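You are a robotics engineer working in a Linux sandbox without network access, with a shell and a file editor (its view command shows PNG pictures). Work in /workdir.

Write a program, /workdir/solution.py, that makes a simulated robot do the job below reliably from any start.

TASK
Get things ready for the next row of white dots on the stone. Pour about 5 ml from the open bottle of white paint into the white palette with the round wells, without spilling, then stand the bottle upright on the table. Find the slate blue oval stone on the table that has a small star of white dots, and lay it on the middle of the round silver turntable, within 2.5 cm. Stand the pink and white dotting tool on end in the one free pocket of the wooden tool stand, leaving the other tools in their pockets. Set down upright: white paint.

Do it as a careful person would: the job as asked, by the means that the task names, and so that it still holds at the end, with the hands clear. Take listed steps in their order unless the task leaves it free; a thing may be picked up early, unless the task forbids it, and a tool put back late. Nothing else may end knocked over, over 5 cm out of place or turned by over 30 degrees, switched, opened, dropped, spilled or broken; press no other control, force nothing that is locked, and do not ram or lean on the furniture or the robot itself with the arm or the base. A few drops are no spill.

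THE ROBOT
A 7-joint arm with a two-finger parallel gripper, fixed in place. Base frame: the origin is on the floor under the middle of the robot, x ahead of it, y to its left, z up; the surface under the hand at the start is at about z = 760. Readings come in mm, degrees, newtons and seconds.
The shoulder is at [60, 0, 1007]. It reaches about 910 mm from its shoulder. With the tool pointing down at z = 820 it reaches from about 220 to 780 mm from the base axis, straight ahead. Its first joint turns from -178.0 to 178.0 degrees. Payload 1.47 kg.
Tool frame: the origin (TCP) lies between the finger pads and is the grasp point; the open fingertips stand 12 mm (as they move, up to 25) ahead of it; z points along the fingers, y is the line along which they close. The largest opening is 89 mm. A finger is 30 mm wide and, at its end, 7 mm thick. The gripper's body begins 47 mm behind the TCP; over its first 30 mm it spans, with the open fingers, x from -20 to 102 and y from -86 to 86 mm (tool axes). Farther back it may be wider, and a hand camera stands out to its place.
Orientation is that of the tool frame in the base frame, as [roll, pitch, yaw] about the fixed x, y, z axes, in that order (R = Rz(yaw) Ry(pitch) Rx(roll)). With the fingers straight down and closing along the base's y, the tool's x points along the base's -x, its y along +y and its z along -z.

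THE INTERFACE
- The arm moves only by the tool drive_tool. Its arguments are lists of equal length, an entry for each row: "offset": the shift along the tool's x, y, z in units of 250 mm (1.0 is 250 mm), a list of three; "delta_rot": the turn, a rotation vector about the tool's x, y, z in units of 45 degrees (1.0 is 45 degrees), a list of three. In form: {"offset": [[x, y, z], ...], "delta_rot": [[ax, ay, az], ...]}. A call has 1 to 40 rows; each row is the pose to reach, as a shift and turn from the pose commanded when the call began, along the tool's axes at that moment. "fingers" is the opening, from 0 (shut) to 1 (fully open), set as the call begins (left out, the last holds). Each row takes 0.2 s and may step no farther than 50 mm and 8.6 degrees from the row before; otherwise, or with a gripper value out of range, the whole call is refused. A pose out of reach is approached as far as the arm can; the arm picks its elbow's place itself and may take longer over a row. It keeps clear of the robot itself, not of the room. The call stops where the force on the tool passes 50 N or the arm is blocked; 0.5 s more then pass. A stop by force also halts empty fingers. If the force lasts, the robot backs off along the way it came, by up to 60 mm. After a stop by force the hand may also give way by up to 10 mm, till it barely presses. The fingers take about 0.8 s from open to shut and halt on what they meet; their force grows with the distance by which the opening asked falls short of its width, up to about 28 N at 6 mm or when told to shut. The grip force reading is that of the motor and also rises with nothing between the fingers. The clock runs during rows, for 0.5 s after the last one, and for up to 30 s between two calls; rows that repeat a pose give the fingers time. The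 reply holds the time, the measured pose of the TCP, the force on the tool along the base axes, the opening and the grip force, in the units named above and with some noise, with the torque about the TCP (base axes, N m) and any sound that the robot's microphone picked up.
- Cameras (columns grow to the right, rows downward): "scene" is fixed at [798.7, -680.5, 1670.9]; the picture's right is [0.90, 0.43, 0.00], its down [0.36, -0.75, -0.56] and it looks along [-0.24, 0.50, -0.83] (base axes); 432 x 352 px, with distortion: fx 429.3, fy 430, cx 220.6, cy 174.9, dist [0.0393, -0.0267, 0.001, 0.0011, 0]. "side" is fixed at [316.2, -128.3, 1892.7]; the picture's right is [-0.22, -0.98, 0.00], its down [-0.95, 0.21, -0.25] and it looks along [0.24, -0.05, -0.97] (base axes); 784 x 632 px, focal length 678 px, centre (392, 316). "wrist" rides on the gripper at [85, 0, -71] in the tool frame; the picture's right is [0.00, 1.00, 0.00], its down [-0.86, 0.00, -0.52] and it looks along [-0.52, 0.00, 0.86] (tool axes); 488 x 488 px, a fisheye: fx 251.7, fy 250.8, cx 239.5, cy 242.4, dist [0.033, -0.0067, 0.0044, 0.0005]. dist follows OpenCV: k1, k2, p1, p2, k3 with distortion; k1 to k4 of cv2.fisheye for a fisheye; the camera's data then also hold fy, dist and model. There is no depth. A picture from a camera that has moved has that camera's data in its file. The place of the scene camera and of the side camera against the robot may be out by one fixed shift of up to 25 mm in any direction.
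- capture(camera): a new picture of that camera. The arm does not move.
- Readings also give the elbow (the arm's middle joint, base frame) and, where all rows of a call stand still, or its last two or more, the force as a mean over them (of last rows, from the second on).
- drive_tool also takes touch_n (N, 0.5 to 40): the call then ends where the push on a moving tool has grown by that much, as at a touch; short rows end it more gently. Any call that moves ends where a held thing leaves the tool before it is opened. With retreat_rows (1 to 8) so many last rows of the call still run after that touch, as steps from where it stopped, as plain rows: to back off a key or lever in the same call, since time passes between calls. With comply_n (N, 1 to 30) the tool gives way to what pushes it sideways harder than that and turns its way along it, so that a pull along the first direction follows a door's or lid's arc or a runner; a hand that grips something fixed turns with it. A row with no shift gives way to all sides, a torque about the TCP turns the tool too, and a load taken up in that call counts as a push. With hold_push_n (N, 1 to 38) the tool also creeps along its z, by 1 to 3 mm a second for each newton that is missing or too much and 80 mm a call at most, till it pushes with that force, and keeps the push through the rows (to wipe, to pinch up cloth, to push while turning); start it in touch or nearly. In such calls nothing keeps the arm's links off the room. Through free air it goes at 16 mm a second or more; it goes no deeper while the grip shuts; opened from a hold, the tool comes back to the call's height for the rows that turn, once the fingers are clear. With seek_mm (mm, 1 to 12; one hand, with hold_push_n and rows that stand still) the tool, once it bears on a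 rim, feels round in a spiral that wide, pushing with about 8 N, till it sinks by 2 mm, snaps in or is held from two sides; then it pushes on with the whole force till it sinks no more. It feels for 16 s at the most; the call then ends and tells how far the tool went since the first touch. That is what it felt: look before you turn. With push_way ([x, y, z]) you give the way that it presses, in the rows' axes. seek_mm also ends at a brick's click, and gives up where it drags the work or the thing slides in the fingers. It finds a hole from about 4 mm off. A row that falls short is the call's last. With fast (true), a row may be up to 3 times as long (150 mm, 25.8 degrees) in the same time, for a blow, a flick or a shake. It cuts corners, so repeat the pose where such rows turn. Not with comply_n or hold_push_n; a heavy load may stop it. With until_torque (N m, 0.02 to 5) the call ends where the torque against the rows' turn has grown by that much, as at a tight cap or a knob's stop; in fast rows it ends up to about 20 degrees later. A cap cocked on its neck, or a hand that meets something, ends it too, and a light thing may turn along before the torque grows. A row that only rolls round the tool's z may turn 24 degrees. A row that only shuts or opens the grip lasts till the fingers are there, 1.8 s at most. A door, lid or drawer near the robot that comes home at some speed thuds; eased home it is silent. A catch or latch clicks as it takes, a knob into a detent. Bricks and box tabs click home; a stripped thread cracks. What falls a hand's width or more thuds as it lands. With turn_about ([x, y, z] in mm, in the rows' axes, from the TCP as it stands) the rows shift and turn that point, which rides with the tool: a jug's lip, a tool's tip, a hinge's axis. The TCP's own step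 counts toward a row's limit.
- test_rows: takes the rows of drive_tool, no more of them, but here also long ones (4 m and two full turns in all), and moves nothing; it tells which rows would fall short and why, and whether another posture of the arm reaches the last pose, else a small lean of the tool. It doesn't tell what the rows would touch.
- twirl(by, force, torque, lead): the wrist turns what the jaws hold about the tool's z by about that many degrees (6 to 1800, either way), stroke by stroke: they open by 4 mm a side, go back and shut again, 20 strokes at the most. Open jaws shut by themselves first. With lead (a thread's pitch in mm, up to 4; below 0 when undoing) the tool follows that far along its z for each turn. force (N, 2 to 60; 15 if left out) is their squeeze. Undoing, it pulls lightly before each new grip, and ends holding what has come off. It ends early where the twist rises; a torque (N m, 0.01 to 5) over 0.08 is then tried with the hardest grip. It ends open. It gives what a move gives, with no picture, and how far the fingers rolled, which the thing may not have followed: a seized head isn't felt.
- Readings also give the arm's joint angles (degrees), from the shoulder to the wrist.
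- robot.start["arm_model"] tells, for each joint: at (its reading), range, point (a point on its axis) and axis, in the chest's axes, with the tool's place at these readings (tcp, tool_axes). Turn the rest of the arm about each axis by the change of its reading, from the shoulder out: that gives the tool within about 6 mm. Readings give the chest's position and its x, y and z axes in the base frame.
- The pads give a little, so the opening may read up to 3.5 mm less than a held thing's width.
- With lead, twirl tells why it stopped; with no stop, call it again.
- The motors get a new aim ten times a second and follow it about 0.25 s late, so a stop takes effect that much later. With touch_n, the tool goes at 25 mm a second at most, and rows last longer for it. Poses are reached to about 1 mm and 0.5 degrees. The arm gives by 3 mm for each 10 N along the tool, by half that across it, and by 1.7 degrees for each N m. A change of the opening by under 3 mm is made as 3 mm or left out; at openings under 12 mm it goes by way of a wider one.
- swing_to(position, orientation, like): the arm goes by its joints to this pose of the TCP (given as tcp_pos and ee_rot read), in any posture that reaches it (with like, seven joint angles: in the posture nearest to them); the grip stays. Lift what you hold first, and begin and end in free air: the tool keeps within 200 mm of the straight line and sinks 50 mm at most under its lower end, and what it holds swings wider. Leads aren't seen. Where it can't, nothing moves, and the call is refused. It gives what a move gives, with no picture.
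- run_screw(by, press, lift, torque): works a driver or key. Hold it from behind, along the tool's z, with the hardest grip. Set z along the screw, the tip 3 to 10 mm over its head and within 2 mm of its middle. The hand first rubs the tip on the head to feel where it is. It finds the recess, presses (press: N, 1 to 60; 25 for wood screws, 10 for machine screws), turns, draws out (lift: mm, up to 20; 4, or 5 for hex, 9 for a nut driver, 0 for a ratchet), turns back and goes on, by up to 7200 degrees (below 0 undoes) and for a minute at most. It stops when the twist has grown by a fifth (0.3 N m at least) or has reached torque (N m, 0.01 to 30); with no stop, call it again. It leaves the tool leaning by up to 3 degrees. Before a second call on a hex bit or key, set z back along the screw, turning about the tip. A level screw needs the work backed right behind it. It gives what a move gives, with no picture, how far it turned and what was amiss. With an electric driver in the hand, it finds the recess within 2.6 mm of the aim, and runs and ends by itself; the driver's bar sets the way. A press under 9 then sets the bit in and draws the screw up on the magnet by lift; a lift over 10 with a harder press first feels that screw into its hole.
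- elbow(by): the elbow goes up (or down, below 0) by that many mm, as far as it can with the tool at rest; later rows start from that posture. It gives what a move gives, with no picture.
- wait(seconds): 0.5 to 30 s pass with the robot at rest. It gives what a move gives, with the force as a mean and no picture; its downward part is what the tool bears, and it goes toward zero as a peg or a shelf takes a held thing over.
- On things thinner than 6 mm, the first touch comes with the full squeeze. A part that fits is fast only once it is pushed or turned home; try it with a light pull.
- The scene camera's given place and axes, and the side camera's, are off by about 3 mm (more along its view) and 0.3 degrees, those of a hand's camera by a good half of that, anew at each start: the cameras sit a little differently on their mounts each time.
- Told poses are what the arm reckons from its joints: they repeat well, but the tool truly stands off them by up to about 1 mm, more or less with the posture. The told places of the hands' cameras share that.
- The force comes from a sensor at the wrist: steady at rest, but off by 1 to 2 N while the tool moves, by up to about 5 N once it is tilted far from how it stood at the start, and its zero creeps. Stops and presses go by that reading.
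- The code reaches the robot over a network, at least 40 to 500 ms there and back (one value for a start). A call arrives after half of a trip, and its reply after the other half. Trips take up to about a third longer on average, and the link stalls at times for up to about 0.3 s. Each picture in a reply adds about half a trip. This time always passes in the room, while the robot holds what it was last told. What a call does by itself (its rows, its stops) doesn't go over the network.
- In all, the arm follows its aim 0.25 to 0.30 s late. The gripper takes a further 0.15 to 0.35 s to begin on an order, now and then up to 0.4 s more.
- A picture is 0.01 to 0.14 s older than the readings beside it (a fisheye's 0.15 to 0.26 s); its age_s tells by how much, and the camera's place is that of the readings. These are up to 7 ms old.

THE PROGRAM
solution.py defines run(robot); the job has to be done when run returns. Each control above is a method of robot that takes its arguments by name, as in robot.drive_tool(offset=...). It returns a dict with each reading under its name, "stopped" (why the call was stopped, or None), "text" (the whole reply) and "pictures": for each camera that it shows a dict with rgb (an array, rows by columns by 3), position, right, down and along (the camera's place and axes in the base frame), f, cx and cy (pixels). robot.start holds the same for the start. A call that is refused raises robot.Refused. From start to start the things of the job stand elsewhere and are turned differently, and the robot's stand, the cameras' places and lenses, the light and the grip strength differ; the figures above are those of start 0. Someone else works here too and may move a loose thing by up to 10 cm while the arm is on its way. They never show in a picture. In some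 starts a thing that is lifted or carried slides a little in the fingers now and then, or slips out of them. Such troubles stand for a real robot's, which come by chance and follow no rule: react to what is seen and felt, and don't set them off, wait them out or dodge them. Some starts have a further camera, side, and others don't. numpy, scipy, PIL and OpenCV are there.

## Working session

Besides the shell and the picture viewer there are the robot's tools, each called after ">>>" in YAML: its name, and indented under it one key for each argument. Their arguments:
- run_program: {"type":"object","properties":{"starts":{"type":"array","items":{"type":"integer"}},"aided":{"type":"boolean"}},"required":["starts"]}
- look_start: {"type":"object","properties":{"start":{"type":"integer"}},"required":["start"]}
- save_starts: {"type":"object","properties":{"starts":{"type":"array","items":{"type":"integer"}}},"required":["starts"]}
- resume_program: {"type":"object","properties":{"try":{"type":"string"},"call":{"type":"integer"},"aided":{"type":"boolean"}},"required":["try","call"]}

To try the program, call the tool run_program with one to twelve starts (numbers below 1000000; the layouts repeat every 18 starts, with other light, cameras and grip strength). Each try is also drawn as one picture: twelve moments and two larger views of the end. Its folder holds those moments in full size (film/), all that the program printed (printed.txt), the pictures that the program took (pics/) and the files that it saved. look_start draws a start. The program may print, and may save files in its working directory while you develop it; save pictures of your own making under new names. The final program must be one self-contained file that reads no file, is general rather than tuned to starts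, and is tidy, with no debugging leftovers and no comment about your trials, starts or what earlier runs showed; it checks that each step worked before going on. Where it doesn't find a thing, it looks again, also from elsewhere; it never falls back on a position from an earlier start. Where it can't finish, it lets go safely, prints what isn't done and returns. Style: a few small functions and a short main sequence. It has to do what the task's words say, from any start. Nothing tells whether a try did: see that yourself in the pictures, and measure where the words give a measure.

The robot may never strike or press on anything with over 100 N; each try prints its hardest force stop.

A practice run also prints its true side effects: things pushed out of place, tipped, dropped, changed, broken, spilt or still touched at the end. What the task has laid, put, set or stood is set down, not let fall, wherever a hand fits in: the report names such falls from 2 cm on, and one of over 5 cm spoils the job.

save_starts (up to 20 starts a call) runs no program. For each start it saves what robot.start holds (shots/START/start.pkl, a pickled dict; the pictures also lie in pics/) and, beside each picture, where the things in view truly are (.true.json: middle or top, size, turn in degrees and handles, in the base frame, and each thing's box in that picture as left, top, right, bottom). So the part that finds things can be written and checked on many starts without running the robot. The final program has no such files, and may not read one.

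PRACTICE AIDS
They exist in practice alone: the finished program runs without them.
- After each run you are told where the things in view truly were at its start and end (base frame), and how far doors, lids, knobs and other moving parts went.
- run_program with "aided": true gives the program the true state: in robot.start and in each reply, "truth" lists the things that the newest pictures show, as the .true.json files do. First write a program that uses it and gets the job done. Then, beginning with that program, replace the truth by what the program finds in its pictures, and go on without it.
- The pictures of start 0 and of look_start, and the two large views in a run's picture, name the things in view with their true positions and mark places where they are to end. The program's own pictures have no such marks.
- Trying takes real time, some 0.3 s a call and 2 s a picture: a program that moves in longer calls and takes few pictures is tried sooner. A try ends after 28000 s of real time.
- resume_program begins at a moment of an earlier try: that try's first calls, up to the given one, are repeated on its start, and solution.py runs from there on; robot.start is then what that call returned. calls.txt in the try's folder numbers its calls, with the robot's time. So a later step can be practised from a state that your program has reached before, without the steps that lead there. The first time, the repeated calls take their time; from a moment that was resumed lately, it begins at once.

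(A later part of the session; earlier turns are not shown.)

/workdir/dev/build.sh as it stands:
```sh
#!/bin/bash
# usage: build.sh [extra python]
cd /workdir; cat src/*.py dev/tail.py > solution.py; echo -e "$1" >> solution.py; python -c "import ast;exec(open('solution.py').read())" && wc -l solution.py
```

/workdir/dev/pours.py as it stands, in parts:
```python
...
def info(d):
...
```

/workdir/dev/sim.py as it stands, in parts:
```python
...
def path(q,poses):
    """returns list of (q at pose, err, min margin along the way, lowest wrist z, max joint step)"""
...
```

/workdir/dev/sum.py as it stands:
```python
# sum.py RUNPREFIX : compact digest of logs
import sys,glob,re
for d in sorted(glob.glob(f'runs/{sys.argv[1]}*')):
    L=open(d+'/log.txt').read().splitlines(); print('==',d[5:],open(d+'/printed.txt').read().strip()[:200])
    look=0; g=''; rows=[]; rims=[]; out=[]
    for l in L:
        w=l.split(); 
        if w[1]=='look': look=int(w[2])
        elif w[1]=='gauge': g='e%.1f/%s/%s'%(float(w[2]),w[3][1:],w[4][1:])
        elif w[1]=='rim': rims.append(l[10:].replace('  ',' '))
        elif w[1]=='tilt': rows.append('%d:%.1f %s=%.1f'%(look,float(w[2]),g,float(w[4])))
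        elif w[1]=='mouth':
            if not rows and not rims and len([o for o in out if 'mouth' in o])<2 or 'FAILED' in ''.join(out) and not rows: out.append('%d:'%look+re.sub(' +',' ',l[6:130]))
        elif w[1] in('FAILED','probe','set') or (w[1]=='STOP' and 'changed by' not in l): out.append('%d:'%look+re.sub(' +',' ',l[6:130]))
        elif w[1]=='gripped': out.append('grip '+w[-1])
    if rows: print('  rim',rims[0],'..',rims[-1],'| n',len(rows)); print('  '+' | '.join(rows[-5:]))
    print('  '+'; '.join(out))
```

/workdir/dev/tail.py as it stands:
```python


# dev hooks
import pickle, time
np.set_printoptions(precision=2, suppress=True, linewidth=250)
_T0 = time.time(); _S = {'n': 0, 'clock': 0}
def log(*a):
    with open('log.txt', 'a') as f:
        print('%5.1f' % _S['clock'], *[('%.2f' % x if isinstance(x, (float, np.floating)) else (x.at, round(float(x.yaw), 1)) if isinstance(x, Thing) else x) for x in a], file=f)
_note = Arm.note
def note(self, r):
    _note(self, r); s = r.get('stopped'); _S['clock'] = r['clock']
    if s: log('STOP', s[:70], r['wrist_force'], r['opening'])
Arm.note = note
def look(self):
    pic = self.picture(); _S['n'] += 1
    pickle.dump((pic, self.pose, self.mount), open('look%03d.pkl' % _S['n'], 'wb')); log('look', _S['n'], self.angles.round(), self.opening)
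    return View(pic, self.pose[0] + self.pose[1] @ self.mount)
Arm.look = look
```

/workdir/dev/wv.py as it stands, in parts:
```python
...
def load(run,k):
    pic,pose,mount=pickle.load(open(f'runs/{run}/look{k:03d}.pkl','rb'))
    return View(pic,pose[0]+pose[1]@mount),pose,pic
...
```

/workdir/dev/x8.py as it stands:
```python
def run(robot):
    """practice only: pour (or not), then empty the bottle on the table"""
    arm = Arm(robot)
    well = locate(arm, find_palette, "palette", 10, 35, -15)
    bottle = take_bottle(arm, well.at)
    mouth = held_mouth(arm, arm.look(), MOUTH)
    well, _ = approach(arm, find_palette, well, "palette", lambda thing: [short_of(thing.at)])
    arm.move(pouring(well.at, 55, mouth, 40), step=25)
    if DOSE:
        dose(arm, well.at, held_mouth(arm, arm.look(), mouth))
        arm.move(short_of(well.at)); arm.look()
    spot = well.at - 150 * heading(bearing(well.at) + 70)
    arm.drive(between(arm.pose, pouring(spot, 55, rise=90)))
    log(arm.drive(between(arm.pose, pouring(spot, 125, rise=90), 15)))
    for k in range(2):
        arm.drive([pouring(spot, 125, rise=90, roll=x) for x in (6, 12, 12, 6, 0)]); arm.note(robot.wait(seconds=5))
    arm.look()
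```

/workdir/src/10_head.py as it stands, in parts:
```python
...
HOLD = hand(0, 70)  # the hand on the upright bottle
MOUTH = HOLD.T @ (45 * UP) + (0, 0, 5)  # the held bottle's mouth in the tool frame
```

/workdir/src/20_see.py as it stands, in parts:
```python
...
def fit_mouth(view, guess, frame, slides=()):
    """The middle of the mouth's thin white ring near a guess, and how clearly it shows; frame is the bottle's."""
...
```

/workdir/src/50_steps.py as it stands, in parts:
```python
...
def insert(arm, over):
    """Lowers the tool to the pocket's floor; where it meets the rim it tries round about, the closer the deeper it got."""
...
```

>>> run_program:
  starts: [1008,1010,1013,1023,1025,1012]

```text
start 1008: the program ran to its end; ended at 148 s after 95 calls; force stops 0; side effects: paint white tipped; spilled 24 ml or g; paint white is still touched; something was spilt; picture: runs/038_start1008/film.png
truly, at the start (base frame, mm): white paint bottle middle [279.0, 112.0, 810.0], turned 57.0 degrees; paint palette middle [766.0, -8.0, 766.0], turned 37.0 degrees; craft table top [620.0, -150.0, 760.0], turned -90.0 degrees; slate blue oval stone middle [622.0, -18.0, 770.0], turned -87.0 degrees; turntable top top [580.0, -420.0, 793.0], turned -90.0 degrees; pink and white dotting tool middle [703.0, -206.0, 766.0], turned 4.0 degrees; free tool stand pocket top [862.0, -258.0, 768.0], turned -90.0 degrees; paint bottle cap middle [410.0, 100.0, 767.0], turned -90.0 degrees; blue paint pot middle [610.0, 100.0, 774.0], turned -90.0 degrees; small mixing cup middle [545.0, 195.0, 780.0], turned -90.0 degrees; pink pot lid middle [650.0, 185.0, 784.0], turned -90.0 degrees; paper towel middle [638.0, -138.0, 760.0], its own corners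 [[507.0, 10.0, 760.0], [489.0, -269.0, 760.0], [769.0, -287.0, 760.0], [786.0, -7.0, 760.0]], 100% lying open; paint bottle cap middle [750.0, 140.0, 856.0], turned -105.0 degrees; pink paint pot middle [650.0, 185.0, 773.0], turned -90.0 degrees; wooden stirring stick middle [603.0, 270.0, 761.0], turned -94.0 degrees; bare oval cement stone middle [550.0, 310.0, 769.0], turned -102.0 degrees
truly, at the end (base frame, mm): white paint bottle middle [717.0, -174.0, 903.0], turned -21.0 degrees; paint palette middle [766.0, -8.0, 766.0], turned 37.0 degrees; craft table top [620.0, -150.0, 760.0], turned -90.0 degrees; slate blue oval stone middle [622.0, -18.0, 770.0], turned -87.0 degrees; turntable top top [580.0, -420.0, 793.0], turned -90.0 degrees; pink and white dotting tool middle [703.0, -206.0, 766.0], turned 4.0 degrees; free tool stand pocket top [862.0, -258.0, 768.0], turned -90.0 degrees; yellow and white dotting tool middle [864.0, -158.0, 836.0], turned -43.0 degrees; purple and white dotting tool middle [864.0, -192.0, 836.0], turned -43.0 degrees; teal and white dotting tool middle [864.0, -124.0, 836.0], turned -47.0 degrees; paper towel middle [638.0, -138.0, 760.0], its own corners [[507.0, 10.0, 760.0], [489.0, -269.0, 760.0], [769.0, -287.0, 760.0], [787.0, -7.0, 760.0]], 100% lying open; green and white dotting tool middle [864.0, -226.0, 836.0], turned -43.0 degrees; orange dotting rod middle [898.0, -156.0, 828.0], turned -90.0 degrees; yellow dotting rod middle [898.0, -190.0, 828.0], turned -90.0 degrees; red dotting rod middle [898.0, -122.0, 828.0], turned -90.0 degrees; wooden tool stand middle [880.0, -190.0, 786.0], turned -90.0 degrees
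truly, parts that move: dial turns from 0 (shut) to 355 (open) degrees: 0 at the start, 0 to 0 on the way, 0 at the end; left table drawer slides from 0 (shut) to 320 (open) mm: 0 at the start, 0 to 0 on the way, 0 at the end

start 1010: the program crashed; ended at 90 s after 48 calls; force stops 0; side effects: paint white tipped; paint white is still touched; picture: runs/038_start1010/film.png
truly, at the start (base frame, mm): white paint bottle middle [261.0, 107.0, 810.0], turned 114.0 degrees; paint palette middle [711.0, 56.0, 767.0], turned -167.0 degrees; craft table top [620.0, -50.0, 760.0], turned -90.0 degrees; slate blue oval stone middle [511.0, -38.0, 770.0], turned -87.0 degrees; turntable top top [580.0, -320.0, 793.0], turned -90.0 degrees; pink and white dotting tool middle [703.0, -106.0, 766.0], turned 4.0 degrees; free tool stand pocket top [862.0, -158.0, 768.0], turned -90.0 degrees; turntable plate middle [580.0, -320.0, 788.0], turned to -0.0 degrees (shut 0.0, open 360.0); cotton swab middle [641.0, -235.0, 762.0], turned -100.0 degrees; cotton swab middle [663.0, -235.0, 762.0], turned -93.0 degrees; cotton swab middle [685.0, -235.0, 762.0], turned -86.0 degrees; paper towel middle [638.0, -38.0, 760.0], its own corners [[507.0, 111.0, 760.0], [489.0, -169.0, 760.0], [769.0, -187.0, 760.0], [787.0, 93.0, 760.0]], 100% lying open; black round stone middle [550.0, -480.0, 770.0], turned -82.0 degrees; rinsing water cup middle [750.0, -285.0, 798.0], turned -90.0 degrees
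truly, at the end (base frame, mm): white paint bottle middle [687.0, 6.0, 879.0], turned 32.0 degrees; paint palette middle [711.0, 56.0, 767.0], turned -167.0 degrees; craft table top [620.0, -50.0, 760.0], turned -90.0 degrees; slate blue oval stone middle [511.0, -38.0, 770.0], turned -87.0 degrees; turntable top top [580.0, -320.0, 793.0], turned -90.0 degrees; pink and white dotting tool middle [703.0, -106.0, 766.0], turned 4.0 degrees; free tool stand pocket top [862.0, -158.0, 768.0], turned -90.0 degrees; paper towel middle [638.0, -38.0, 760.0], its own corners [[507.0, 111.0, 760.0], [489.0, -169.0, 760.0], [769.0, -187.0, 760.0], [787.0, 93.0, 760.0]], 100% lying open; teal and white dotting tool middle [864.0, -24.0, 836.0], turned -47.0 degrees; yellow and white dotting tool middle [864.0, -58.0, 836.0], turned -43.0 degrees; purple and white dotting tool middle [864.0, -92.0, 836.0], turned -43.0 degrees; red dotting rod middle [898.0, -22.0, 828.0], turned -90.0 degrees; green and white dotting tool middle [864.0, -126.0, 836.0], turned -43.0 degrees; orange dotting rod middle [898.0, -56.0, 828.0], turned -90.0 degrees; blue paint pot middle [610.0, 200.0, 774.0], turned -90.0 degrees; wooden tool stand middle [880.0, -90.0, 786.0], turned -90.0 degrees
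truly, parts that move: turntable plate turns from 0 (shut) to 360 (open) degrees: -0 at the start, -0 to -0 on the way, -0 at the end; work lamp head turns from -40 (shut) to 40 (open) degrees: -0 at the start, -0 to -0 on the way, -0 at the end
Traceback (most recent call last):
  File "solution.py", line 909, in run
    dose(arm, well.at, held_mouth(arm, arm.look(), mouth))
    ~~~~^^^^^^^^^^^^^^^^^^^^^^^^^^^^^^^^^^^^^^^^^^^^^^^^^^
  File "solution.py", line 720, in dose
    held_mouth(arm, view, mouth)
    ~~~~~~~~~~^^^^^^^^^^^^^^^^^^
  File "solution.py", line 707, in held_mouth
    raise Failed("the bottle has slid in the fingers")
<run_path>.Failed: the bottle has slid in the fingers

start 1013: the program ran to its end; ended at 165 s after 101 calls; force stops 0; side effects: paint white tipped; spilled 21 ml or g; paint white is still touched; something was spilt; picture: runs/038_start1013/film.png
truly, at the start (base frame, mm): white paint bottle middle [368.0, 210.0, 810.0], turned 5.0 degrees; paint palette middle [563.0, 359.0, 766.0], turned -176.0 degrees; craft table top [670.0, 200.0, 760.0], turned -90.0 degrees; slate blue oval stone middle [710.0, 342.0, 770.0], turned -87.0 degrees; turntable top top [630.0, -70.0, 793.0], turned -90.0 degrees; pink and white dotting tool middle [753.0, 144.0, 766.0], turned 4.0 degrees; free tool stand pocket top [912.0, 92.0, 768.0], turned -90.0 degrees; turntable plate middle [630.0, -70.0, 788.0], turned to -0.0 degrees (shut 0.0, open 360.0); painting turntable middle [630.0, -70.0, 770.0], turned -90.0 degrees; cotton swab middle [691.0, 15.0, 762.0], turned -100.0 degrees; cotton swab middle [713.0, 15.0, 762.0], turned -93.0 degrees; cotton swab middle [735.0, 15.0, 762.0], turned -86.0 degrees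; paper towel middle [688.0, 212.0, 760.0], its own corners [[557.0, 360.0, 760.0], [540.0, 81.0, 760.0], [819.0, 63.0, 760.0], [837.0, 343.0, 760.0]], 100% lying open; rinsing water cup middle [800.0, -35.0, 798.0], turned -90.0 degrees; black round stone middle [600.0, -230.0, 770.0], turned -82.0 degrees; right table drawer middle [469.0, -180.0, 659.0], slid to 0.0 (shut 0.0, open 320.0)
truly, at the end (base frame, mm): white paint bottle middle [595.0, 173.0, 902.0], turned 44.0 degrees; paint palette middle [563.0, 359.0, 766.0], turned -176.0 degrees; craft table top [670.0, 200.0, 760.0], turned -90.0 degrees; slate blue oval stone middle [710.0, 342.0, 770.0], turned -87.0 degrees; turntable top top [630.0, -70.0, 793.0], turned -90.0 degrees; pink and white dotting tool middle [753.0, 144.0, 766.0], turned 4.0 degrees; free tool stand pocket top [912.0, 92.0, 768.0], turned -90.0 degrees; paper towel middle [688.0, 212.0, 760.0], its own corners [[557.0, 360.0, 760.0], [540.0, 81.0, 760.0], [819.0, 63.0, 760.0], [837.0, 343.0, 760.0]], 100% lying open; cotton swab middle [691.0, 15.0, 762.0], turned -100.0 degrees; cotton swab middle [713.0, 15.0, 762.0], turned -93.0 degrees; cotton swab middle [735.0, 15.0, 762.0], turned -86.0 degrees; turntable plate middle [630.0, -70.0, 788.0], turned to -0.0 degrees (shut 0.0, open 360.0); painting turntable middle [630.0, -70.0, 770.0], turned -90.0 degrees; blue paint pot middle [660.0, 450.0, 774.0], turned -90.0 degrees; rinsing water cup middle [800.0, -35.0, 798.0], turned -90.0 degrees; paint bottle cap middle [460.0, 450.0, 767.0], turned -90.0 degrees
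truly, parts that move: turntable plate turns from 0 (shut) to 360 (open) degrees: -0 at the start, -0 to -0 on the way, -0 at the end; right table drawer slides from 0 (shut) to 320 (open) mm: 0 at the start, 0 to 0 on the way, 0 at the end

start 1023: the program ran to its end; ended at 178 s after 122 calls; force stops 0; side effects: paint white tipped; spilled 21 ml or g; paint white is still touched; something was spilt; picture: runs/038_start1023/film.png
truly, at the start (base frame, mm): white paint bottle middle [432.0, 476.0, 810.0], turned -111.0 degrees; paint palette middle [777.0, 274.0, 767.0], turned -97.0 degrees; craft table top [620.0, 150.0, 760.0], turned -90.0 degrees; slate blue oval stone middle [571.0, 194.0, 770.0], turned -87.0 degrees; turntable top top [580.0, -120.0, 793.0], turned -90.0 degrees; pink and white dotting tool middle [703.0, 94.0, 766.0], turned 4.0 degrees; free tool stand pocket top [862.0, 42.0, 768.0], turned -90.0 degrees; paint bottle cap middle [410.0, 400.0, 767.0], turned -90.0 degrees; small mixing cup middle [545.0, 495.0, 780.0], turned -90.0 degrees; blue paint pot middle [610.0, 400.0, 774.0], turned -90.0 degrees; pink pot lid middle [650.0, 485.0, 784.0], turned -90.0 degrees; bare oval cement stone middle [550.0, 610.0, 769.0], turned -102.0 degrees; pink paint pot middle [650.0, 485.0, 773.0], turned -90.0 degrees; wooden stirring stick middle [603.0, 570.0, 761.0], turned -94.0 degrees; paint bottle cap middle [750.0, 440.0, 856.0], turned -105.0 degrees
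truly, at the end (base frame, mm): white paint bottle middle [772.0, 64.0, 902.0], turned 149.0 degrees; paint palette middle [777.0, 274.0, 767.0], turned -97.0 degrees; craft table top [620.0, 150.0, 760.0], turned -90.0 degrees; slate blue oval stone middle [571.0, 194.0, 770.0], turned -87.0 degrees; turntable top top [580.0, -120.0, 793.0], turned -90.0 degrees; pink and white dotting tool middle [703.0, 96.0, 766.0], turned 4.0 degrees; free tool stand pocket top [862.0, 42.0, 768.0], turned -90.0 degrees; green and white dotting tool middle [864.0, 74.0, 836.0], turned -43.0 degrees; purple and white dotting tool middle [864.0, 108.0, 836.0], turned -43.0 degrees; yellow and white dotting tool middle [864.0, 142.0, 836.0], turned -43.0 degrees; green dotting rod middle [898.0, 76.0, 828.0], turned -90.0 degrees; blue dotting rod middle [898.0, 42.0, 828.0], turned -90.0 degrees; yellow dotting rod middle [898.0, 110.0, 828.0], turned -90.0 degrees; teal and white dotting tool middle [864.0, 176.0, 836.0], turned -47.0 degrees; orange dotting rod middle [898.0, 144.0, 828.0], turned -90.0 degrees; wooden tool stand middle [880.0, 110.0, 786.0], turned -90.0 degrees
truly, parts that move: turntable plate turns from 0 (shut) to 360 (open) degrees: -0 at the start, -0 to -0 on the way, -0 at the end; work lamp head turns from -40 (shut) to 40 (open) degrees: -0 at the start, -0 to -0 on the way, -0 at the end

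start 1025: the program ran to its end; ended at 148 s after 88 calls; force stops 0; side effects: paint white tipped; spilled 27 ml or g; paint white is still touched; something was spilt; picture: runs/038_start1025/film.png
truly, at the start (base frame, mm): white paint bottle middle [279.0, 410.0, 810.0], turned -54.0 degrees; paint palette middle [760.0, 172.0, 767.0], turned 161.0 degrees; craft table top [620.0, 100.0, 760.0], turned -90.0 degrees; slate blue oval stone middle [742.0, -11.0, 770.0], turned -87.0 degrees; turntable top top [580.0, -170.0, 793.0], turned -90.0 degrees; pink and white dotting tool middle [703.0, 44.0, 766.0], turned 4.0 degrees; free tool stand pocket top [862.0, -8.0, 768.0], turned -90.0 degrees; turntable plate middle [580.0, -170.0, 788.0], turned to -0.0 degrees (shut 0.0, open 360.0); black round stone middle [550.0, -330.0, 770.0], turned -82.0 degrees; teal oval stone middle [545.0, -430.0, 769.0], turned -10.0 degrees; cotton swab middle [641.0, -85.0, 762.0], turned -100.0 degrees; varnish brush middle [625.0, -400.0, 765.0], turned 91.0 degrees; cotton swab middle [663.0, -85.0, 762.0], turned -93.0 degrees; cotton swab middle [685.0, -85.0, 762.0], turned -86.0 degrees; rinsing water cup middle [750.0, -135.0, 798.0], turned -90.0 degrees
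truly, at the end (base frame, mm): white paint bottle middle [722.0, -10.0, 900.0], turned 117.0 degrees; paint palette middle [760.0, 172.0, 767.0], turned 162.0 degrees; craft table top [620.0, 100.0, 760.0], turned -90.0 degrees; slate blue oval stone middle [742.0, -11.0, 770.0], turned -87.0 degrees; turntable top top [580.0, -170.0, 793.0], turned -90.0 degrees; pink and white dotting tool middle [702.0, 63.0, 766.0], turned 3.0 degrees; free tool stand pocket top [862.0, -8.0, 768.0], turned -90.0 degrees; green and white dotting tool middle [864.0, 24.0, 836.0], turned -43.0 degrees; cotton swab middle [685.0, -85.0, 762.0], turned -86.0 degrees; purple and white dotting tool middle [864.0, 58.0, 836.0], turned -43.0 degrees; cotton swab middle [663.0, -85.0, 762.0], turned -93.0 degrees; rinsing water cup middle [750.0, -135.0, 798.0], turned -90.0 degrees; cotton swab middle [641.0, -85.0, 762.0], turned -100.0 degrees; yellow and white dotting tool middle [864.0, 92.0, 836.0], turned -43.0 degrees; blue dotting rod middle [898.0, -8.0, 828.0], turned -90.0 degrees; green dotting rod middle [898.0, 26.0, 828.0], turned -90.0 degrees
truly, parts that move: turntable plate turns from 0 (shut) to 360 (open) degrees: -0 at the start, -0 to -0 on the way, -0 at the end; work lamp head turns from -40 (shut) to 40 (open) degrees: -0 at the start, -0 to -0 on the way, -0 at the end

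start 1012: the program ran to its end; ended at 171 s after 93 calls; force stops 0; side effects: paint white tipped; spilled 22 ml or g; paint white is still touched; something was spilt; picture: runs/038_start1012/film.png
truly, at the start (base frame, mm): white paint bottle middle [335.0, 228.0, 810.0], turned -78.0 degrees; paint palette middle [725.0, 61.0, 767.0], turned 84.0 degrees; craft table top [620.0, -50.0, 760.0], turned -90.0 degrees; slate blue oval stone middle [531.0, -38.0, 770.0], turned -87.0 degrees; turntable top top [580.0, -320.0, 793.0], turned -90.0 degrees; pink and white dotting tool middle [703.0, -106.0, 766.0], turned 4.0 degrees; free tool stand pocket top [862.0, -158.0, 768.0], turned -90.0 degrees; paint bottle cap middle [410.0, 200.0, 767.0], turned -90.0 degrees; paper towel middle [638.0, -38.0, 760.0], its own corners [[507.0, 110.0, 760.0], [489.0, -169.0, 760.0], [769.0, -187.0, 760.0], [787.0, 93.0, 760.0]], 100% lying open
truly, at the end (base frame, mm): white paint bottle middle [683.0, -105.0, 903.0], turned 133.0 degrees; paint palette middle [725.0, 61.0, 767.0], turned 84.0 degrees; craft table top [620.0, -50.0, 760.0], turned -90.0 degrees; slate blue oval stone middle [531.0, -38.0, 770.0], turned -87.0 degrees; turntable top top [580.0, -320.0, 793.0], turned -90.0 degrees; pink and white dotting tool middle [703.0, -104.0, 766.0], turned 4.0 degrees; free tool stand pocket top [862.0, -158.0, 768.0], turned -90.0 degrees; paper towel middle [638.0, -38.0, 760.0], its own corners [[507.0, 110.0, 760.0], [489.0, -169.0, 760.0], [769.0, -187.0, 760.0], [787.0, 93.0, 760.0]], 100% lying open; purple and white dotting tool middle [864.0, -92.0, 836.0], turned -43.0 degrees; green and white dotting tool middle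 [864.0, -126.0, 836.0], turned -43.0 degrees; yellow and white dotting tool middle [864.0, -58.0, 836.0], turned -43.0 degrees; cotton swab middle [685.0, -235.0, 762.0], turned -86.0 degrees; cotton swab middle [663.0, -235.0, 762.0], turned -93.0 degrees; cotton swab middle [641.0, -235.0, 762.0], turned -100.0 degrees; teal and white dotting tool middle [864.0, -24.0, 836.0], turned -47.0 degrees; yellow dotting rod middle [898.0, -90.0, 828.0], turned -90.0 degrees
truly, parts that move: work lamp head turns from -40 (shut) to 40 (open) degrees: -0 at the start, -0 to -0 on the way, -0 at the end
```

```bash
cd /workdir; python dev/sum.py 038 | cut -c1-420 | grep -v "^Trace\|File\|grip"; grep -v "gauge\|rim" runs/038_start1010/log.txt | tail -16 | cut -c1-100; python dev/pours.py 11 038
```

```text
== 038_start1008 
  rim [0.67 1.25 0. ] 0.75 .. [-0.64 1.01 0. ] 0.71 | n 32
  35:87.2 e12.3/.92/.83=3.1 | 36:87.2 e12.7/.86/.88=3.4 | 37:87.7 e13.0/.87/.81=3.7 | 38:88.1 e14.0/.76/.95=4.4 | 39:88.6 e15.4/.71/.94=5.7
== 038_start1010 Traceback (most recent call last):
    
  rim [ 0.24 -0.54 0. ] 0.90 .. [0.43 0.13 0. ] 0.82 | n 12
  15:78.4 e8.5/.75/.32=0.0 | 16:79.0 e8.4/.77/.33=0.0 | 17:79.5 e8.6/.78/.35=0.0 | 18:80.0 e8.3/.73/.35=0.0 | 19:80.5 e8.0/.72/.35=0.0
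== 038_start1012 
  rim [0.74 1.12 0. ] 0.84 .. [0.06 1.09 0. ] 0.85 | n 31
  34:87.2 e9.2/.84/.72=0.0 | 35:87.7 e10.6/.98/.80=0.5 | 36:88.1 e12.7/.85/.87=3.0 | 37:88.1 e13.1/.79/.82=3.6 | 38:88.6 e14.2/.76/.84=4.6
== 038_start1013 
  rim [-0.86 1.48 0. ] 0.55 .. [0.06 1.95 0. ] 0.75 | n 34
  38:88.1 e12.1/.76/.73=3.0 | 39:88.6 e11.8/.50/.65=2.1 | 40:89.0 e14.4/.61/.57=3.0 | 41:89.5 e15.4/.68/.58=4.1 | 42:89.9 e21.2/.46/.48=4.7
== 038_start1023 
  rim [0.03 0.67 0. ] 0.70 .. [-0.  0.23 0. ] 0.59 | n 39
  49:90.8 e10.6/.88/.85=0.5 | 50:91.3 e11.6/.94/.76=2.7 | 51:91.3 e12.2/.73/.73=3.0 | 52:91.7 e13.0/.56/.91=3.5 | 53:92.2 e14.7/.65/.86=5.1
== 038_start1025 
  rim [0.34 0.93 0. ] 0.85 .. [0.59 1.05 0. ] 0.74 | n 29
  32:86.3 e11.4/.91/.88=2.5 | 33:86.3 e12.8/.95/.89=3.4 | 34:86.8 e15.6/.72/.32=3.9 | 35:87.2 e15.7/.68/.31=4.2 | 36:87.7 e17.2/.76/.19=4.6
 69.5 mouth [-4.6  -0.78  4.02] 0.74
 69.5 tilt 78.37 poured 0.00
 72.8 look 16 [ 144.  -38. -137.  109.  -78.   36.  -17.] 32.80
 72.8 mouth [-4.45 -0.86  3.71] 0.75
 72.8 tilt 78.98 poured 0.00
 76.0 look 17 [ 145.  -37. -138.  109.  -78.   35.  -17.] 32.80
 76.0 mouth [-4.41 -0.88  3.47] 0.76
 76.0 tilt 79.52 poured 0.00
 79.2 look 18 [ 144.  -38. -136.  109.  -80.   37.  -16.] 32.80
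 79.2 mouth [-4.62 -0.81  4.01] 0.76
 79.2 tilt 80.02 poured 0.00
 82.6 look 19 [ 146.  -37. -139.  109.  -78.   36.  -17.] 32.80
 82.6 mouth [-4.62 -0.81  4.03] 0.74
 82.6 tilt 80.47 poured 0.00
 85.9 look 20 [ 144.  -38. -136.  109.  -80.   38.  -16.] 32.80
 85.9 mouth [-7.73 -0.68  5.62] 0.79
```

View /workdir/v/m.png

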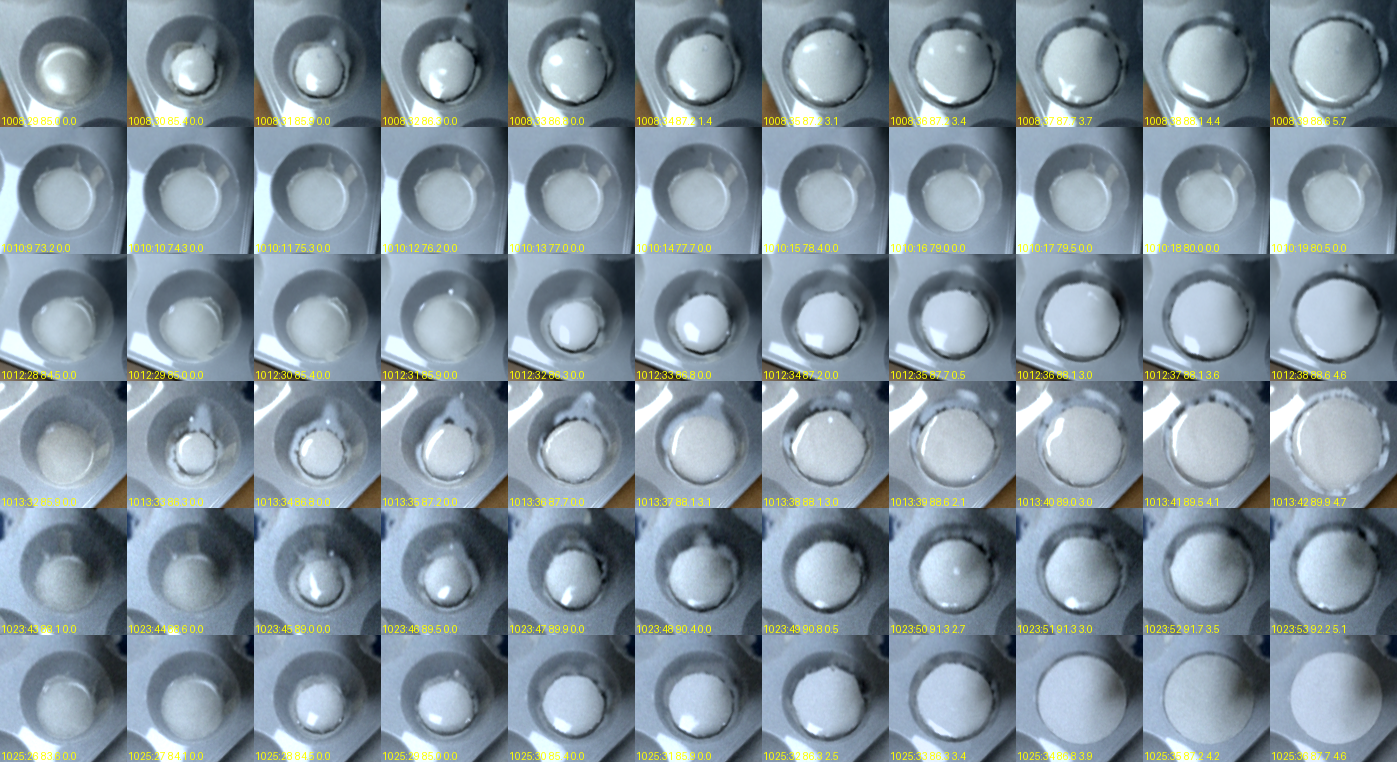

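```bash
cd /workdir && dev/build.sh "$(cat dev/x8.py)\nDOSE=False" && tail -3 solution.py
```

```text
917 solution.py
        arm.drive([pouring(spot, 125, rise=90, roll=x) for x in (6, 12, 12, 6, 0)]); arm.note(robot.wait(seconds=5))
    arm.look()
DOSE=False
```

>>> run_program:
  starts: [1008,1013,1023,1025,1012]
  aided: true

```text
start 1008: the program ran to its end; ended at 60 s after 27 calls; force stops 0; side effects: paint white tipped; spilled 29 ml or g; paint white is still touched; something was spilt; picture: runs/039_start1008/film.png
truly, at the start (base frame, mm): white paint bottle middle [279.0, 112.0, 810.0], turned 57.0 degrees; paint palette middle [766.0, -8.0, 766.0], turned 37.0 degrees; craft table top [620.0, -150.0, 760.0], turned -90.0 degrees; slate blue oval stone middle [622.0, -18.0, 770.0], turned -87.0 degrees; turntable top top [580.0, -420.0, 793.0], turned -90.0 degrees; pink and white dotting tool middle [703.0, -206.0, 766.0], turned 4.0 degrees; free tool stand pocket top [862.0, -258.0, 768.0], turned -90.0 degrees; paint bottle cap middle [410.0, 100.0, 767.0], turned -90.0 degrees; blue paint pot middle [610.0, 100.0, 774.0], turned -90.0 degrees; small mixing cup middle [545.0, 195.0, 780.0], turned -90.0 degrees; pink pot lid middle [650.0, 185.0, 784.0], turned -90.0 degrees; paper towel middle [638.0, -138.0, 760.0], its own corners [[507.0, 10.0, 760.0], [489.0, -269.0, 760.0], [769.0, -287.0, 760.0], [786.0, -7.0, 760.0]], 100% lying open; paint bottle cap middle [750.0, 140.0, 856.0], turned -105.0 degrees; pink paint pot middle [650.0, 185.0, 773.0], turned -90.0 degrees; wooden stirring stick middle [603.0, 270.0, 761.0], turned -94.0 degrees; bare oval cement stone middle [550.0, 310.0, 769.0], turned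 -102.0 degrees
truly, at the end (base frame, mm): white paint bottle middle [717.0, -173.0, 903.0], turned -21.0 degrees; paint palette middle [766.0, -8.0, 766.0], turned 37.0 degrees; craft table top [620.0, -150.0, 760.0], turned -90.0 degrees; slate blue oval stone middle [622.0, -18.0, 770.0], turned -87.0 degrees; turntable top top [580.0, -420.0, 793.0], turned -90.0 degrees; pink and white dotting tool middle [703.0, -206.0, 766.0], turned 4.0 degrees; free tool stand pocket top [862.0, -258.0, 768.0], turned -90.0 degrees; yellow and white dotting tool middle [864.0, -158.0, 836.0], turned -43.0 degrees; purple and white dotting tool middle [864.0, -192.0, 836.0], turned -43.0 degrees; paper towel middle [638.0, -138.0, 760.0], its own corners [[507.0, 10.0, 760.0], [489.0, -269.0, 760.0], [769.0, -287.0, 760.0], [786.0, -7.0, 760.0]], 100% lying open; teal and white dotting tool middle [864.0, -124.0, 836.0], turned -47.0 degrees; green and white dotting tool middle [864.0, -226.0, 836.0], turned -43.0 degrees; orange dotting rod middle [898.0, -156.0, 828.0], turned -90.0 degrees; yellow dotting rod middle [898.0, -190.0, 828.0], turned -90.0 degrees; red dotting rod middle [898.0, -122.0, 828.0], turned -90.0 degrees; wooden tool stand middle [880.0, -190.0, 786.0], turned -90.0 degrees
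truly, parts that move: dial turns from 0 (shut) to 355 (open) degrees: 0 at the start, 0 to 0 on the way, 0 at the end; left table drawer slides from 0 (shut) to 320 (open) mm: 0 at the start, 0 to 0 on the way, 0 at the end

start 1013: the program ran to its end; ended at 62 s after 29 calls; force stops 0; side effects: paint white tipped; spilled 27 ml or g; paint white is still touched; something was spilt; picture: runs/039_start1013/film.png
truly, at the start (base frame, mm): white paint bottle middle [368.0, 210.0, 810.0], turned 5.0 degrees; paint palette middle [563.0, 359.0, 766.0], turned -176.0 degrees; craft table top [670.0, 200.0, 760.0], turned -90.0 degrees; slate blue oval stone middle [710.0, 342.0, 770.0], turned -87.0 degrees; turntable top top [630.0, -70.0, 793.0], turned -90.0 degrees; pink and white dotting tool middle [753.0, 144.0, 766.0], turned 4.0 degrees; free tool stand pocket top [912.0, 92.0, 768.0], turned -90.0 degrees; turntable plate middle [630.0, -70.0, 788.0], turned to -0.0 degrees (shut 0.0, open 360.0); painting turntable middle [630.0, -70.0, 770.0], turned -90.0 degrees; cotton swab middle [691.0, 15.0, 762.0], turned -100.0 degrees; cotton swab middle [713.0, 15.0, 762.0], turned -93.0 degrees; cotton swab middle [735.0, 15.0, 762.0], turned -86.0 degrees; paper towel middle [688.0, 212.0, 760.0], its own corners [[557.0, 360.0, 760.0], [540.0, 81.0, 760.0], [819.0, 63.0, 760.0], [837.0, 343.0, 760.0]], 100% lying open; rinsing water cup middle [800.0, -35.0, 798.0], turned -90.0 degrees; black round stone middle [600.0, -230.0, 770.0], turned -82.0 degrees; right table drawer middle [469.0, -180.0, 659.0], slid to 0.0 (shut 0.0, open 320.0)
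truly, at the end (base frame, mm): white paint bottle middle [593.0, 175.0, 902.0], turned 42.0 degrees; paint palette middle [563.0, 359.0, 766.0], turned -176.0 degrees; craft table top [670.0, 200.0, 760.0], turned -90.0 degrees; slate blue oval stone middle [710.0, 342.0, 770.0], turned -87.0 degrees; turntable top top [630.0, -70.0, 793.0], turned -90.0 degrees; pink and white dotting tool middle [753.0, 144.0, 766.0], turned 4.0 degrees; free tool stand pocket top [912.0, 92.0, 768.0], turned -90.0 degrees; paper towel middle [688.0, 212.0, 760.0], its own corners [[557.0, 360.0, 760.0], [540.0, 81.0, 760.0], [819.0, 63.0, 760.0], [837.0, 343.0, 760.0]], 100% lying open; cotton swab middle [691.0, 15.0, 762.0], turned -100.0 degrees; cotton swab middle [713.0, 15.0, 762.0], turned -93.0 degrees; cotton swab middle [735.0, 15.0, 762.0], turned -86.0 degrees; turntable plate middle [630.0, -70.0, 788.0], turned to -0.0 degrees (shut 0.0, open 360.0); painting turntable middle [630.0, -70.0, 770.0], turned -90.0 degrees; blue paint pot middle [660.0, 450.0, 774.0], turned -90.0 degrees; rinsing water cup middle [800.0, -35.0, 798.0], turned -90.0 degrees; paint bottle cap middle [460.0, 450.0, 767.0], turned -90.0 degrees
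truly, parts that move: turntable plate turns from 0 (shut) to 360 (open) degrees: -0 at the start, -0 to -0 on the way, -0 at the end; right table drawer slides from 0 (shut) to 320 (open) mm: 0 at the start, 0 to 0 on the way, 0 at the end

start 1023: the program ran to its end; ended at 78 s after 40 calls; force stops 0; side effects: paint white tipped; spilled 26 ml or g; paint white is still touched; something was spilt; picture: runs/039_start1023/film.png
truly, at the start (base frame, mm): white paint bottle middle [432.0, 476.0, 810.0], turned -111.0 degrees; paint palette middle [777.0, 274.0, 767.0], turned -97.0 degrees; craft table top [620.0, 150.0, 760.0], turned -90.0 degrees; slate blue oval stone middle [571.0, 194.0, 770.0], turned -87.0 degrees; turntable top top [580.0, -120.0, 793.0], turned -90.0 degrees; pink and white dotting tool middle [703.0, 94.0, 766.0], turned 4.0 degrees; free tool stand pocket top [862.0, 42.0, 768.0], turned -90.0 degrees; paint bottle cap middle [410.0, 400.0, 767.0], turned -90.0 degrees; small mixing cup middle [545.0, 495.0, 780.0], turned -90.0 degrees; blue paint pot middle [610.0, 400.0, 774.0], turned -90.0 degrees; pink pot lid middle [650.0, 485.0, 784.0], turned -90.0 degrees; bare oval cement stone middle [550.0, 610.0, 769.0], turned -102.0 degrees; pink paint pot middle [650.0, 485.0, 773.0], turned -90.0 degrees; wooden stirring stick middle [603.0, 570.0, 761.0], turned -94.0 degrees; paint bottle cap middle [750.0, 440.0, 856.0], turned -105.0 degrees
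truly, at the end (base frame, mm): white paint bottle middle [773.0, 64.0, 903.0], turned 159.0 degrees; paint palette middle [777.0, 274.0, 767.0], turned -97.0 degrees; craft table top [620.0, 150.0, 760.0], turned -90.0 degrees; slate blue oval stone middle [571.0, 194.0, 770.0], turned -87.0 degrees; turntable top top [580.0, -120.0, 793.0], turned -90.0 degrees; pink and white dotting tool middle [703.0, 96.0, 766.0], turned 4.0 degrees; free tool stand pocket top [862.0, 42.0, 768.0], turned -90.0 degrees; green and white dotting tool middle [864.0, 74.0, 836.0], turned -43.0 degrees; purple and white dotting tool middle [864.0, 108.0, 836.0], turned -43.0 degrees; yellow and white dotting tool middle [864.0, 142.0, 836.0], turned -43.0 degrees; green dotting rod middle [898.0, 76.0, 828.0], turned -90.0 degrees; blue dotting rod middle [898.0, 42.0, 828.0], turned -90.0 degrees; yellow dotting rod middle [898.0, 110.0, 828.0], turned -90.0 degrees; teal and white dotting tool middle [864.0, 176.0, 836.0], turned -47.0 degrees; orange dotting rod middle [898.0, 144.0, 828.0], turned -90.0 degrees; wooden tool stand middle [880.0, 110.0, 786.0], turned -90.0 degrees
truly, parts that move: turntable plate turns from 0 (shut) to 360 (open) degrees: -0 at the start, -0 to -0 on the way, -0 at the end; work lamp head turns from -40 (shut) to 40 (open) degrees: -0 at the start, -0 to -0 on the way, -0 at the end

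start 1025: the program ran to its end; ended at 61 s after 26 calls; force stops 0; side effects: paint white tipped; spilled 33 ml or g; paint white is still touched; something was spilt; picture: runs/039_start1025/film.png
truly, at the start (base frame, mm): white paint bottle middle [279.0, 410.0, 810.0], turned -54.0 degrees; paint palette middle [760.0, 172.0, 767.0], turned 161.0 degrees; craft table top [620.0, 100.0, 760.0], turned -90.0 degrees; slate blue oval stone middle [742.0, -11.0, 770.0], turned -87.0 degrees; turntable top top [580.0, -170.0, 793.0], turned -90.0 degrees; pink and white dotting tool middle [703.0, 44.0, 766.0], turned 4.0 degrees; free tool stand pocket top [862.0, -8.0, 768.0], turned -90.0 degrees; turntable plate middle [580.0, -170.0, 788.0], turned to -0.0 degrees (shut 0.0, open 360.0); black round stone middle [550.0, -330.0, 770.0], turned -82.0 degrees; teal oval stone middle [545.0, -430.0, 769.0], turned -10.0 degrees; cotton swab middle [641.0, -85.0, 762.0], turned -100.0 degrees; varnish brush middle [625.0, -400.0, 765.0], turned 91.0 degrees; cotton swab middle [663.0, -85.0, 762.0], turned -93.0 degrees; cotton swab middle [685.0, -85.0, 762.0], turned -86.0 degrees; rinsing water cup middle [750.0, -135.0, 798.0], turned -90.0 degrees
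truly, at the end (base frame, mm): white paint bottle middle [721.0, -9.0, 902.0], turned 116.0 degrees; paint palette middle [760.0, 172.0, 767.0], turned 161.0 degrees; craft table top [620.0, 100.0, 760.0], turned -90.0 degrees; slate blue oval stone middle [742.0, -11.0, 770.0], turned -87.0 degrees; turntable top top [580.0, -170.0, 793.0], turned -90.0 degrees; pink and white dotting tool middle [702.0, 60.0, 766.0], turned 3.0 degrees; free tool stand pocket top [862.0, -8.0, 768.0], turned -90.0 degrees; green and white dotting tool middle [864.0, 24.0, 836.0], turned -43.0 degrees; cotton swab middle [685.0, -85.0, 762.0], turned -86.0 degrees; purple and white dotting tool middle [864.0, 58.0, 836.0], turned -43.0 degrees; cotton swab middle [663.0, -85.0, 762.0], turned -93.0 degrees; rinsing water cup middle [750.0, -135.0, 798.0], turned -90.0 degrees; cotton swab middle [641.0, -85.0, 762.0], turned -100.0 degrees; yellow and white dotting tool middle [864.0, 92.0, 836.0], turned -43.0 degrees; blue dotting rod middle [898.0, -8.0, 828.0], turned -90.0 degrees; green dotting rod middle [898.0, 26.0, 828.0], turned -90.0 degrees
truly, parts that move: turntable plate turns from 0 (shut) to 360 (open) degrees: -0 at the start, -0 to -0 on the way, -0 at the end; work lamp head turns from -40 (shut) to 40 (open) degrees: -0 at the start, -0 to -0 on the way, -0 at the end

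start 1012: the program ran to its end; ended at 66 s after 27 calls; force stops 0; side effects: paint white tipped; spilled 27 ml or g; paint white is still touched; something was spilt; picture: runs/039_start1012/film.png
truly, at the start (base frame, mm): white paint bottle middle [335.0, 228.0, 810.0], turned -78.0 degrees; paint palette middle [725.0, 61.0, 767.0], turned 84.0 degrees; craft table top [620.0, -50.0, 760.0], turned -90.0 degrees; slate blue oval stone middle [531.0, -38.0, 770.0], turned -87.0 degrees; turntable top top [580.0, -320.0, 793.0], turned -90.0 degrees; pink and white dotting tool middle [703.0, -106.0, 766.0], turned 4.0 degrees; free tool stand pocket top [862.0, -158.0, 768.0], turned -90.0 degrees; paint bottle cap middle [410.0, 200.0, 767.0], turned -90.0 degrees; paper towel middle [638.0, -38.0, 760.0], its own corners [[507.0, 110.0, 760.0], [489.0, -169.0, 760.0], [769.0, -187.0, 760.0], [787.0, 93.0, 760.0]], 100% lying open
truly, at the end (base frame, mm): white paint bottle middle [684.0, -104.0, 901.0], turned 133.0 degrees; paint palette middle [725.0, 61.0, 767.0], turned 84.0 degrees; craft table top [620.0, -50.0, 760.0], turned -90.0 degrees; slate blue oval stone middle [531.0, -38.0, 770.0], turned -87.0 degrees; turntable top top [580.0, -320.0, 793.0], turned -90.0 degrees; pink and white dotting tool middle [703.0, -104.0, 766.0], turned 4.0 degrees; free tool stand pocket top [862.0, -158.0, 768.0], turned -90.0 degrees; paper towel middle [638.0, -38.0, 760.0], its own corners [[507.0, 110.0, 760.0], [489.0, -169.0, 760.0], [769.0, -187.0, 760.0], [787.0, 93.0, 760.0]], 100% lying open; purple and white dotting tool middle [864.0, -92.0, 836.0], turned -43.0 degrees; green and white dotting tool middle [864.0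, -126.0, 836.0], turned -43.0 degrees; yellow and white dotting tool middle [864.0, -58.0, 836.0], turned -43.0 degrees; cotton swab middle [685.0, -235.0, 762.0], turned -86.0 degrees; cotton swab middle [663.0, -235.0, 762.0], turned -93.0 degrees; cotton swab middle [641.0, -235.0, 762.0], turned -100.0 degrees; teal and white dotting tool middle [864.0, -24.0, 836.0], turned -47.0 degrees; yellow dotting rod middle [898.0, -90.0, 828.0], turned -90.0 degrees
truly, parts that move: work lamp head turns from -40 (shut) to 40 (open) degrees: -0 at the start, -0 to -0 on the way, -0 at the end
```

```bash
cd /workdir && cat > dev/t23.py <<'E'
import sys,glob,re; sys.path.insert(0,'dev')
from pours import *
np.set_printoptions(precision=1,suppress=True,linewidth=250)
# mouth drift: 2-D fit across the camera's ray only (rotation about the pads), per run
for d in sorted(glob.glob('runs/03[578]*')):
    I=info(d)
    if not I: continue
    ks,t,c=I; out=[]
    for k in ks[::4]+ks[-1:]:
        v,pose,pic=load(d[5:],k)
        m,cl=fit_mouth(v,pose[0]+pose[1]@MOUTH,pose[1]@HOLD.T)
        e=HOLD@(pose[1].T@(m-pose[0])-MOUTH); out.append('%.1f(%.1f)'%(e[0],cl))
    print(d[5:],' '.join(out))
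E
python dev/t23.py; python - <<'E'
import glob,numpy as np
v=[]
for d in glob.glob('/workdir/runs/03[2578]*'):
    for l in open(d+'/log.txt'):
        w=l.split()
        if w[1]=='gauge' and float(w[2])>11.5 and float(w[3])>0.5: v.append(float(w[4]))
print(np.histogram(v,np.arange(0,1.01,0.05))[0])
E
```

```text
035_start1010 0.7(0.7) 0.7(0.7) 0.4(0.7) 0.6(0.7) 0.7(0.6) 0.7(0.6) 0.7(0.5) 0.7(0.4) 0.7(0.5) -0.3(0.5) -0.3(0.5)
035_start1012 0.3(0.6) 0.2(0.5) 0.3(0.5) -9.0(0.5) -8.0(0.5) 0.4(0.5) -0.4(0.3) -8.0(0.3) -7.9(0.3) 10.3(0.3)
035_start1013 -0.8(0.8) -0.6(0.7) -0.6(0.5) -0.7(0.5) -0.6(0.5) -0.7(0.6) -0.5(0.4) -0.9(0.4) 0.1(0.5) -0.0(0.4) -0.1(0.5) -0.6(0.5) -0.7(0.4)
035_start1014 0.3(0.9) 0.2(0.9) 0.3(0.9) 0.4(0.9) 0.3(0.8) 0.3(0.8) 0.3(0.8) 0.5(0.7) -0.3(0.5) -0.2(0.5) -0.2(0.5)
035_start1015 -9.3(0.4) -9.4(0.4) -9.6(0.6) -9.3(0.5) -9.6(0.5) -8.7(0.4) -8.7(0.4) -1.6(0.4) -8.7(0.4) -1.2(0.4)
035_start1017 -1.2(0.6) -1.1(0.5) -10.0(0.5) -9.1(0.5) -9.1(0.4) -8.6(0.4) -8.6(0.3) -8.5(0.3) -8.8(0.3) -8.8(0.3)
035_start1021 -0.1(0.4) -9.4(0.3) -9.4(0.3) -9.7(0.4) -9.6(0.4) -9.5(0.4) -7.7(0.4) -1.0(0.3) -8.2(0.3) -2.1(0.3) -1.1(0.4)
035_start1022 -0.0(0.3) -7.9(0.3) -8.2(0.3) -9.5(0.4) -8.9(0.3) -9.0(0.4) -8.4(0.4) -8.4(0.3) -8.3(0.3) -8.4(0.3) -8.0(0.4)
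035_start1023 -1.3(0.9) -1.4(0.9) -1.3(0.8) -1.2(0.8) -1.2(0.8) -1.2(0.7) -1.0(0.7) -1.1(0.7) -1.9(0.6) -2.0(0.5) -2.2(0.5) -1.6(0.4) -1.7(0.4) -1.7(0.4)
035_start1024 0.1(0.5) -9.2(0.5) -9.2(0.4) -0.7(0.4) -7.5(0.4) 0.5(0.3) -1.1(0.4) -2.2(0.3) -2.2(0.3)
035_start1025 -0.3(0.7) -0.3(0.7) -0.3(0.6) -0.2(0.6) -0.1(0.5) -1.4(0.6) -1.1(0.5) -1.2(0.5) -1.1(0.5)
035_start1026 -1.2(0.8) -1.0(0.7) -1.2(0.7) -1.1(0.7) -1.0(0.6) -0.9(0.5) -1.5(0.4) -1.8(0.4) -2.6(0.3) -0.8(0.4)
037_start1008 -0.1(0.7) -0.1(0.7) -0.1(0.7) 0.0(0.6) 0.1(0.5) 0.1(0.5) 0.2(0.4) -0.7(0.4) 0.1(0.4) -0.2(0.5)
037_start1010 1.1(0.7) 1.3(0.6) 1.4(0.6) 1.5(0.6) 1.5(0.6) 1.4(0.6) 1.5(0.5) 1.5(0.5) 0.4(0.4) -0.3(0.4) -6.9(0.4)
037_start1012 0.6(0.6) 0.6(0.5) 0.8(0.5) 0.8(0.4) 0.1(0.4) 0.8(0.4) 0.9(0.4) 1.1(0.4) 1.1(0.4) 1.2(0.5)
037_start1013 -0.7(0.8) -0.6(0.6) -0.6(0.5)
037_start1023 -0.1(0.9) -0.1(0.8) 0.2(0.8) 0.2(0.8) 0.2(0.8) 0.3(0.7) 0.3(0.7) 0.6(0.7) 0.4(0.7) 0.6(0.7) 0.7(0.5) 0.7(0.5)
037_start1025 -1.2(0.8) -0.7(0.6) -1.1(0.6) -1.2(0.6) -0.5(0.5) -0.7(0.4) -0.1(0.4) -0.1(0.4) -1.5(0.4)
038_start1008 -0.6(0.7) -0.7(0.7) -0.7(0.6) -1.4(0.6) -9.3(0.5) -9.0(0.4) -0.7(0.4) -0.6(0.4) -1.1(0.5)
038_start1010 0.8(0.7) -1.9(0.6) -2.1(0.6) -2.1(0.6)
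038_start1012 0.7(0.6) 0.6(0.5) 0.7(0.5) -0.0(0.5) 0.5(0.5) 0.9(0.5) 0.8(0.4) 0.9(0.6) 0.8(0.7)
038_start1013 -1.0(0.8) -0.8(0.7) -0.3(0.6) 0.5(0.5) 0.2(0.6) 0.8(0.6) 1.6(0.4) 1.6(0.5) 1.9(0.6) 2.1(0.5)
038_start1023 -0.9(0.8) -1.2(0.9) -1.1(0.8) -1.0(0.8) -0.8(0.7) -0.6(0.7) -0.5(0.7) -0.5(0.7) -1.2(0.5) -0.9(0.6) -0.8(0.6)
038_start1025 0.8(0.8) 0.8(0.7) 1.1(0.6) 1.3(0.6) 1.7(0.5) 1.6(0.4) 1.8(0.4) 1.3(0.5) 1.3(0.5)
[ 0  1  1  1  6  3  5  4  0  0  0  3  1  3  3 12 27 21 30 14]
```

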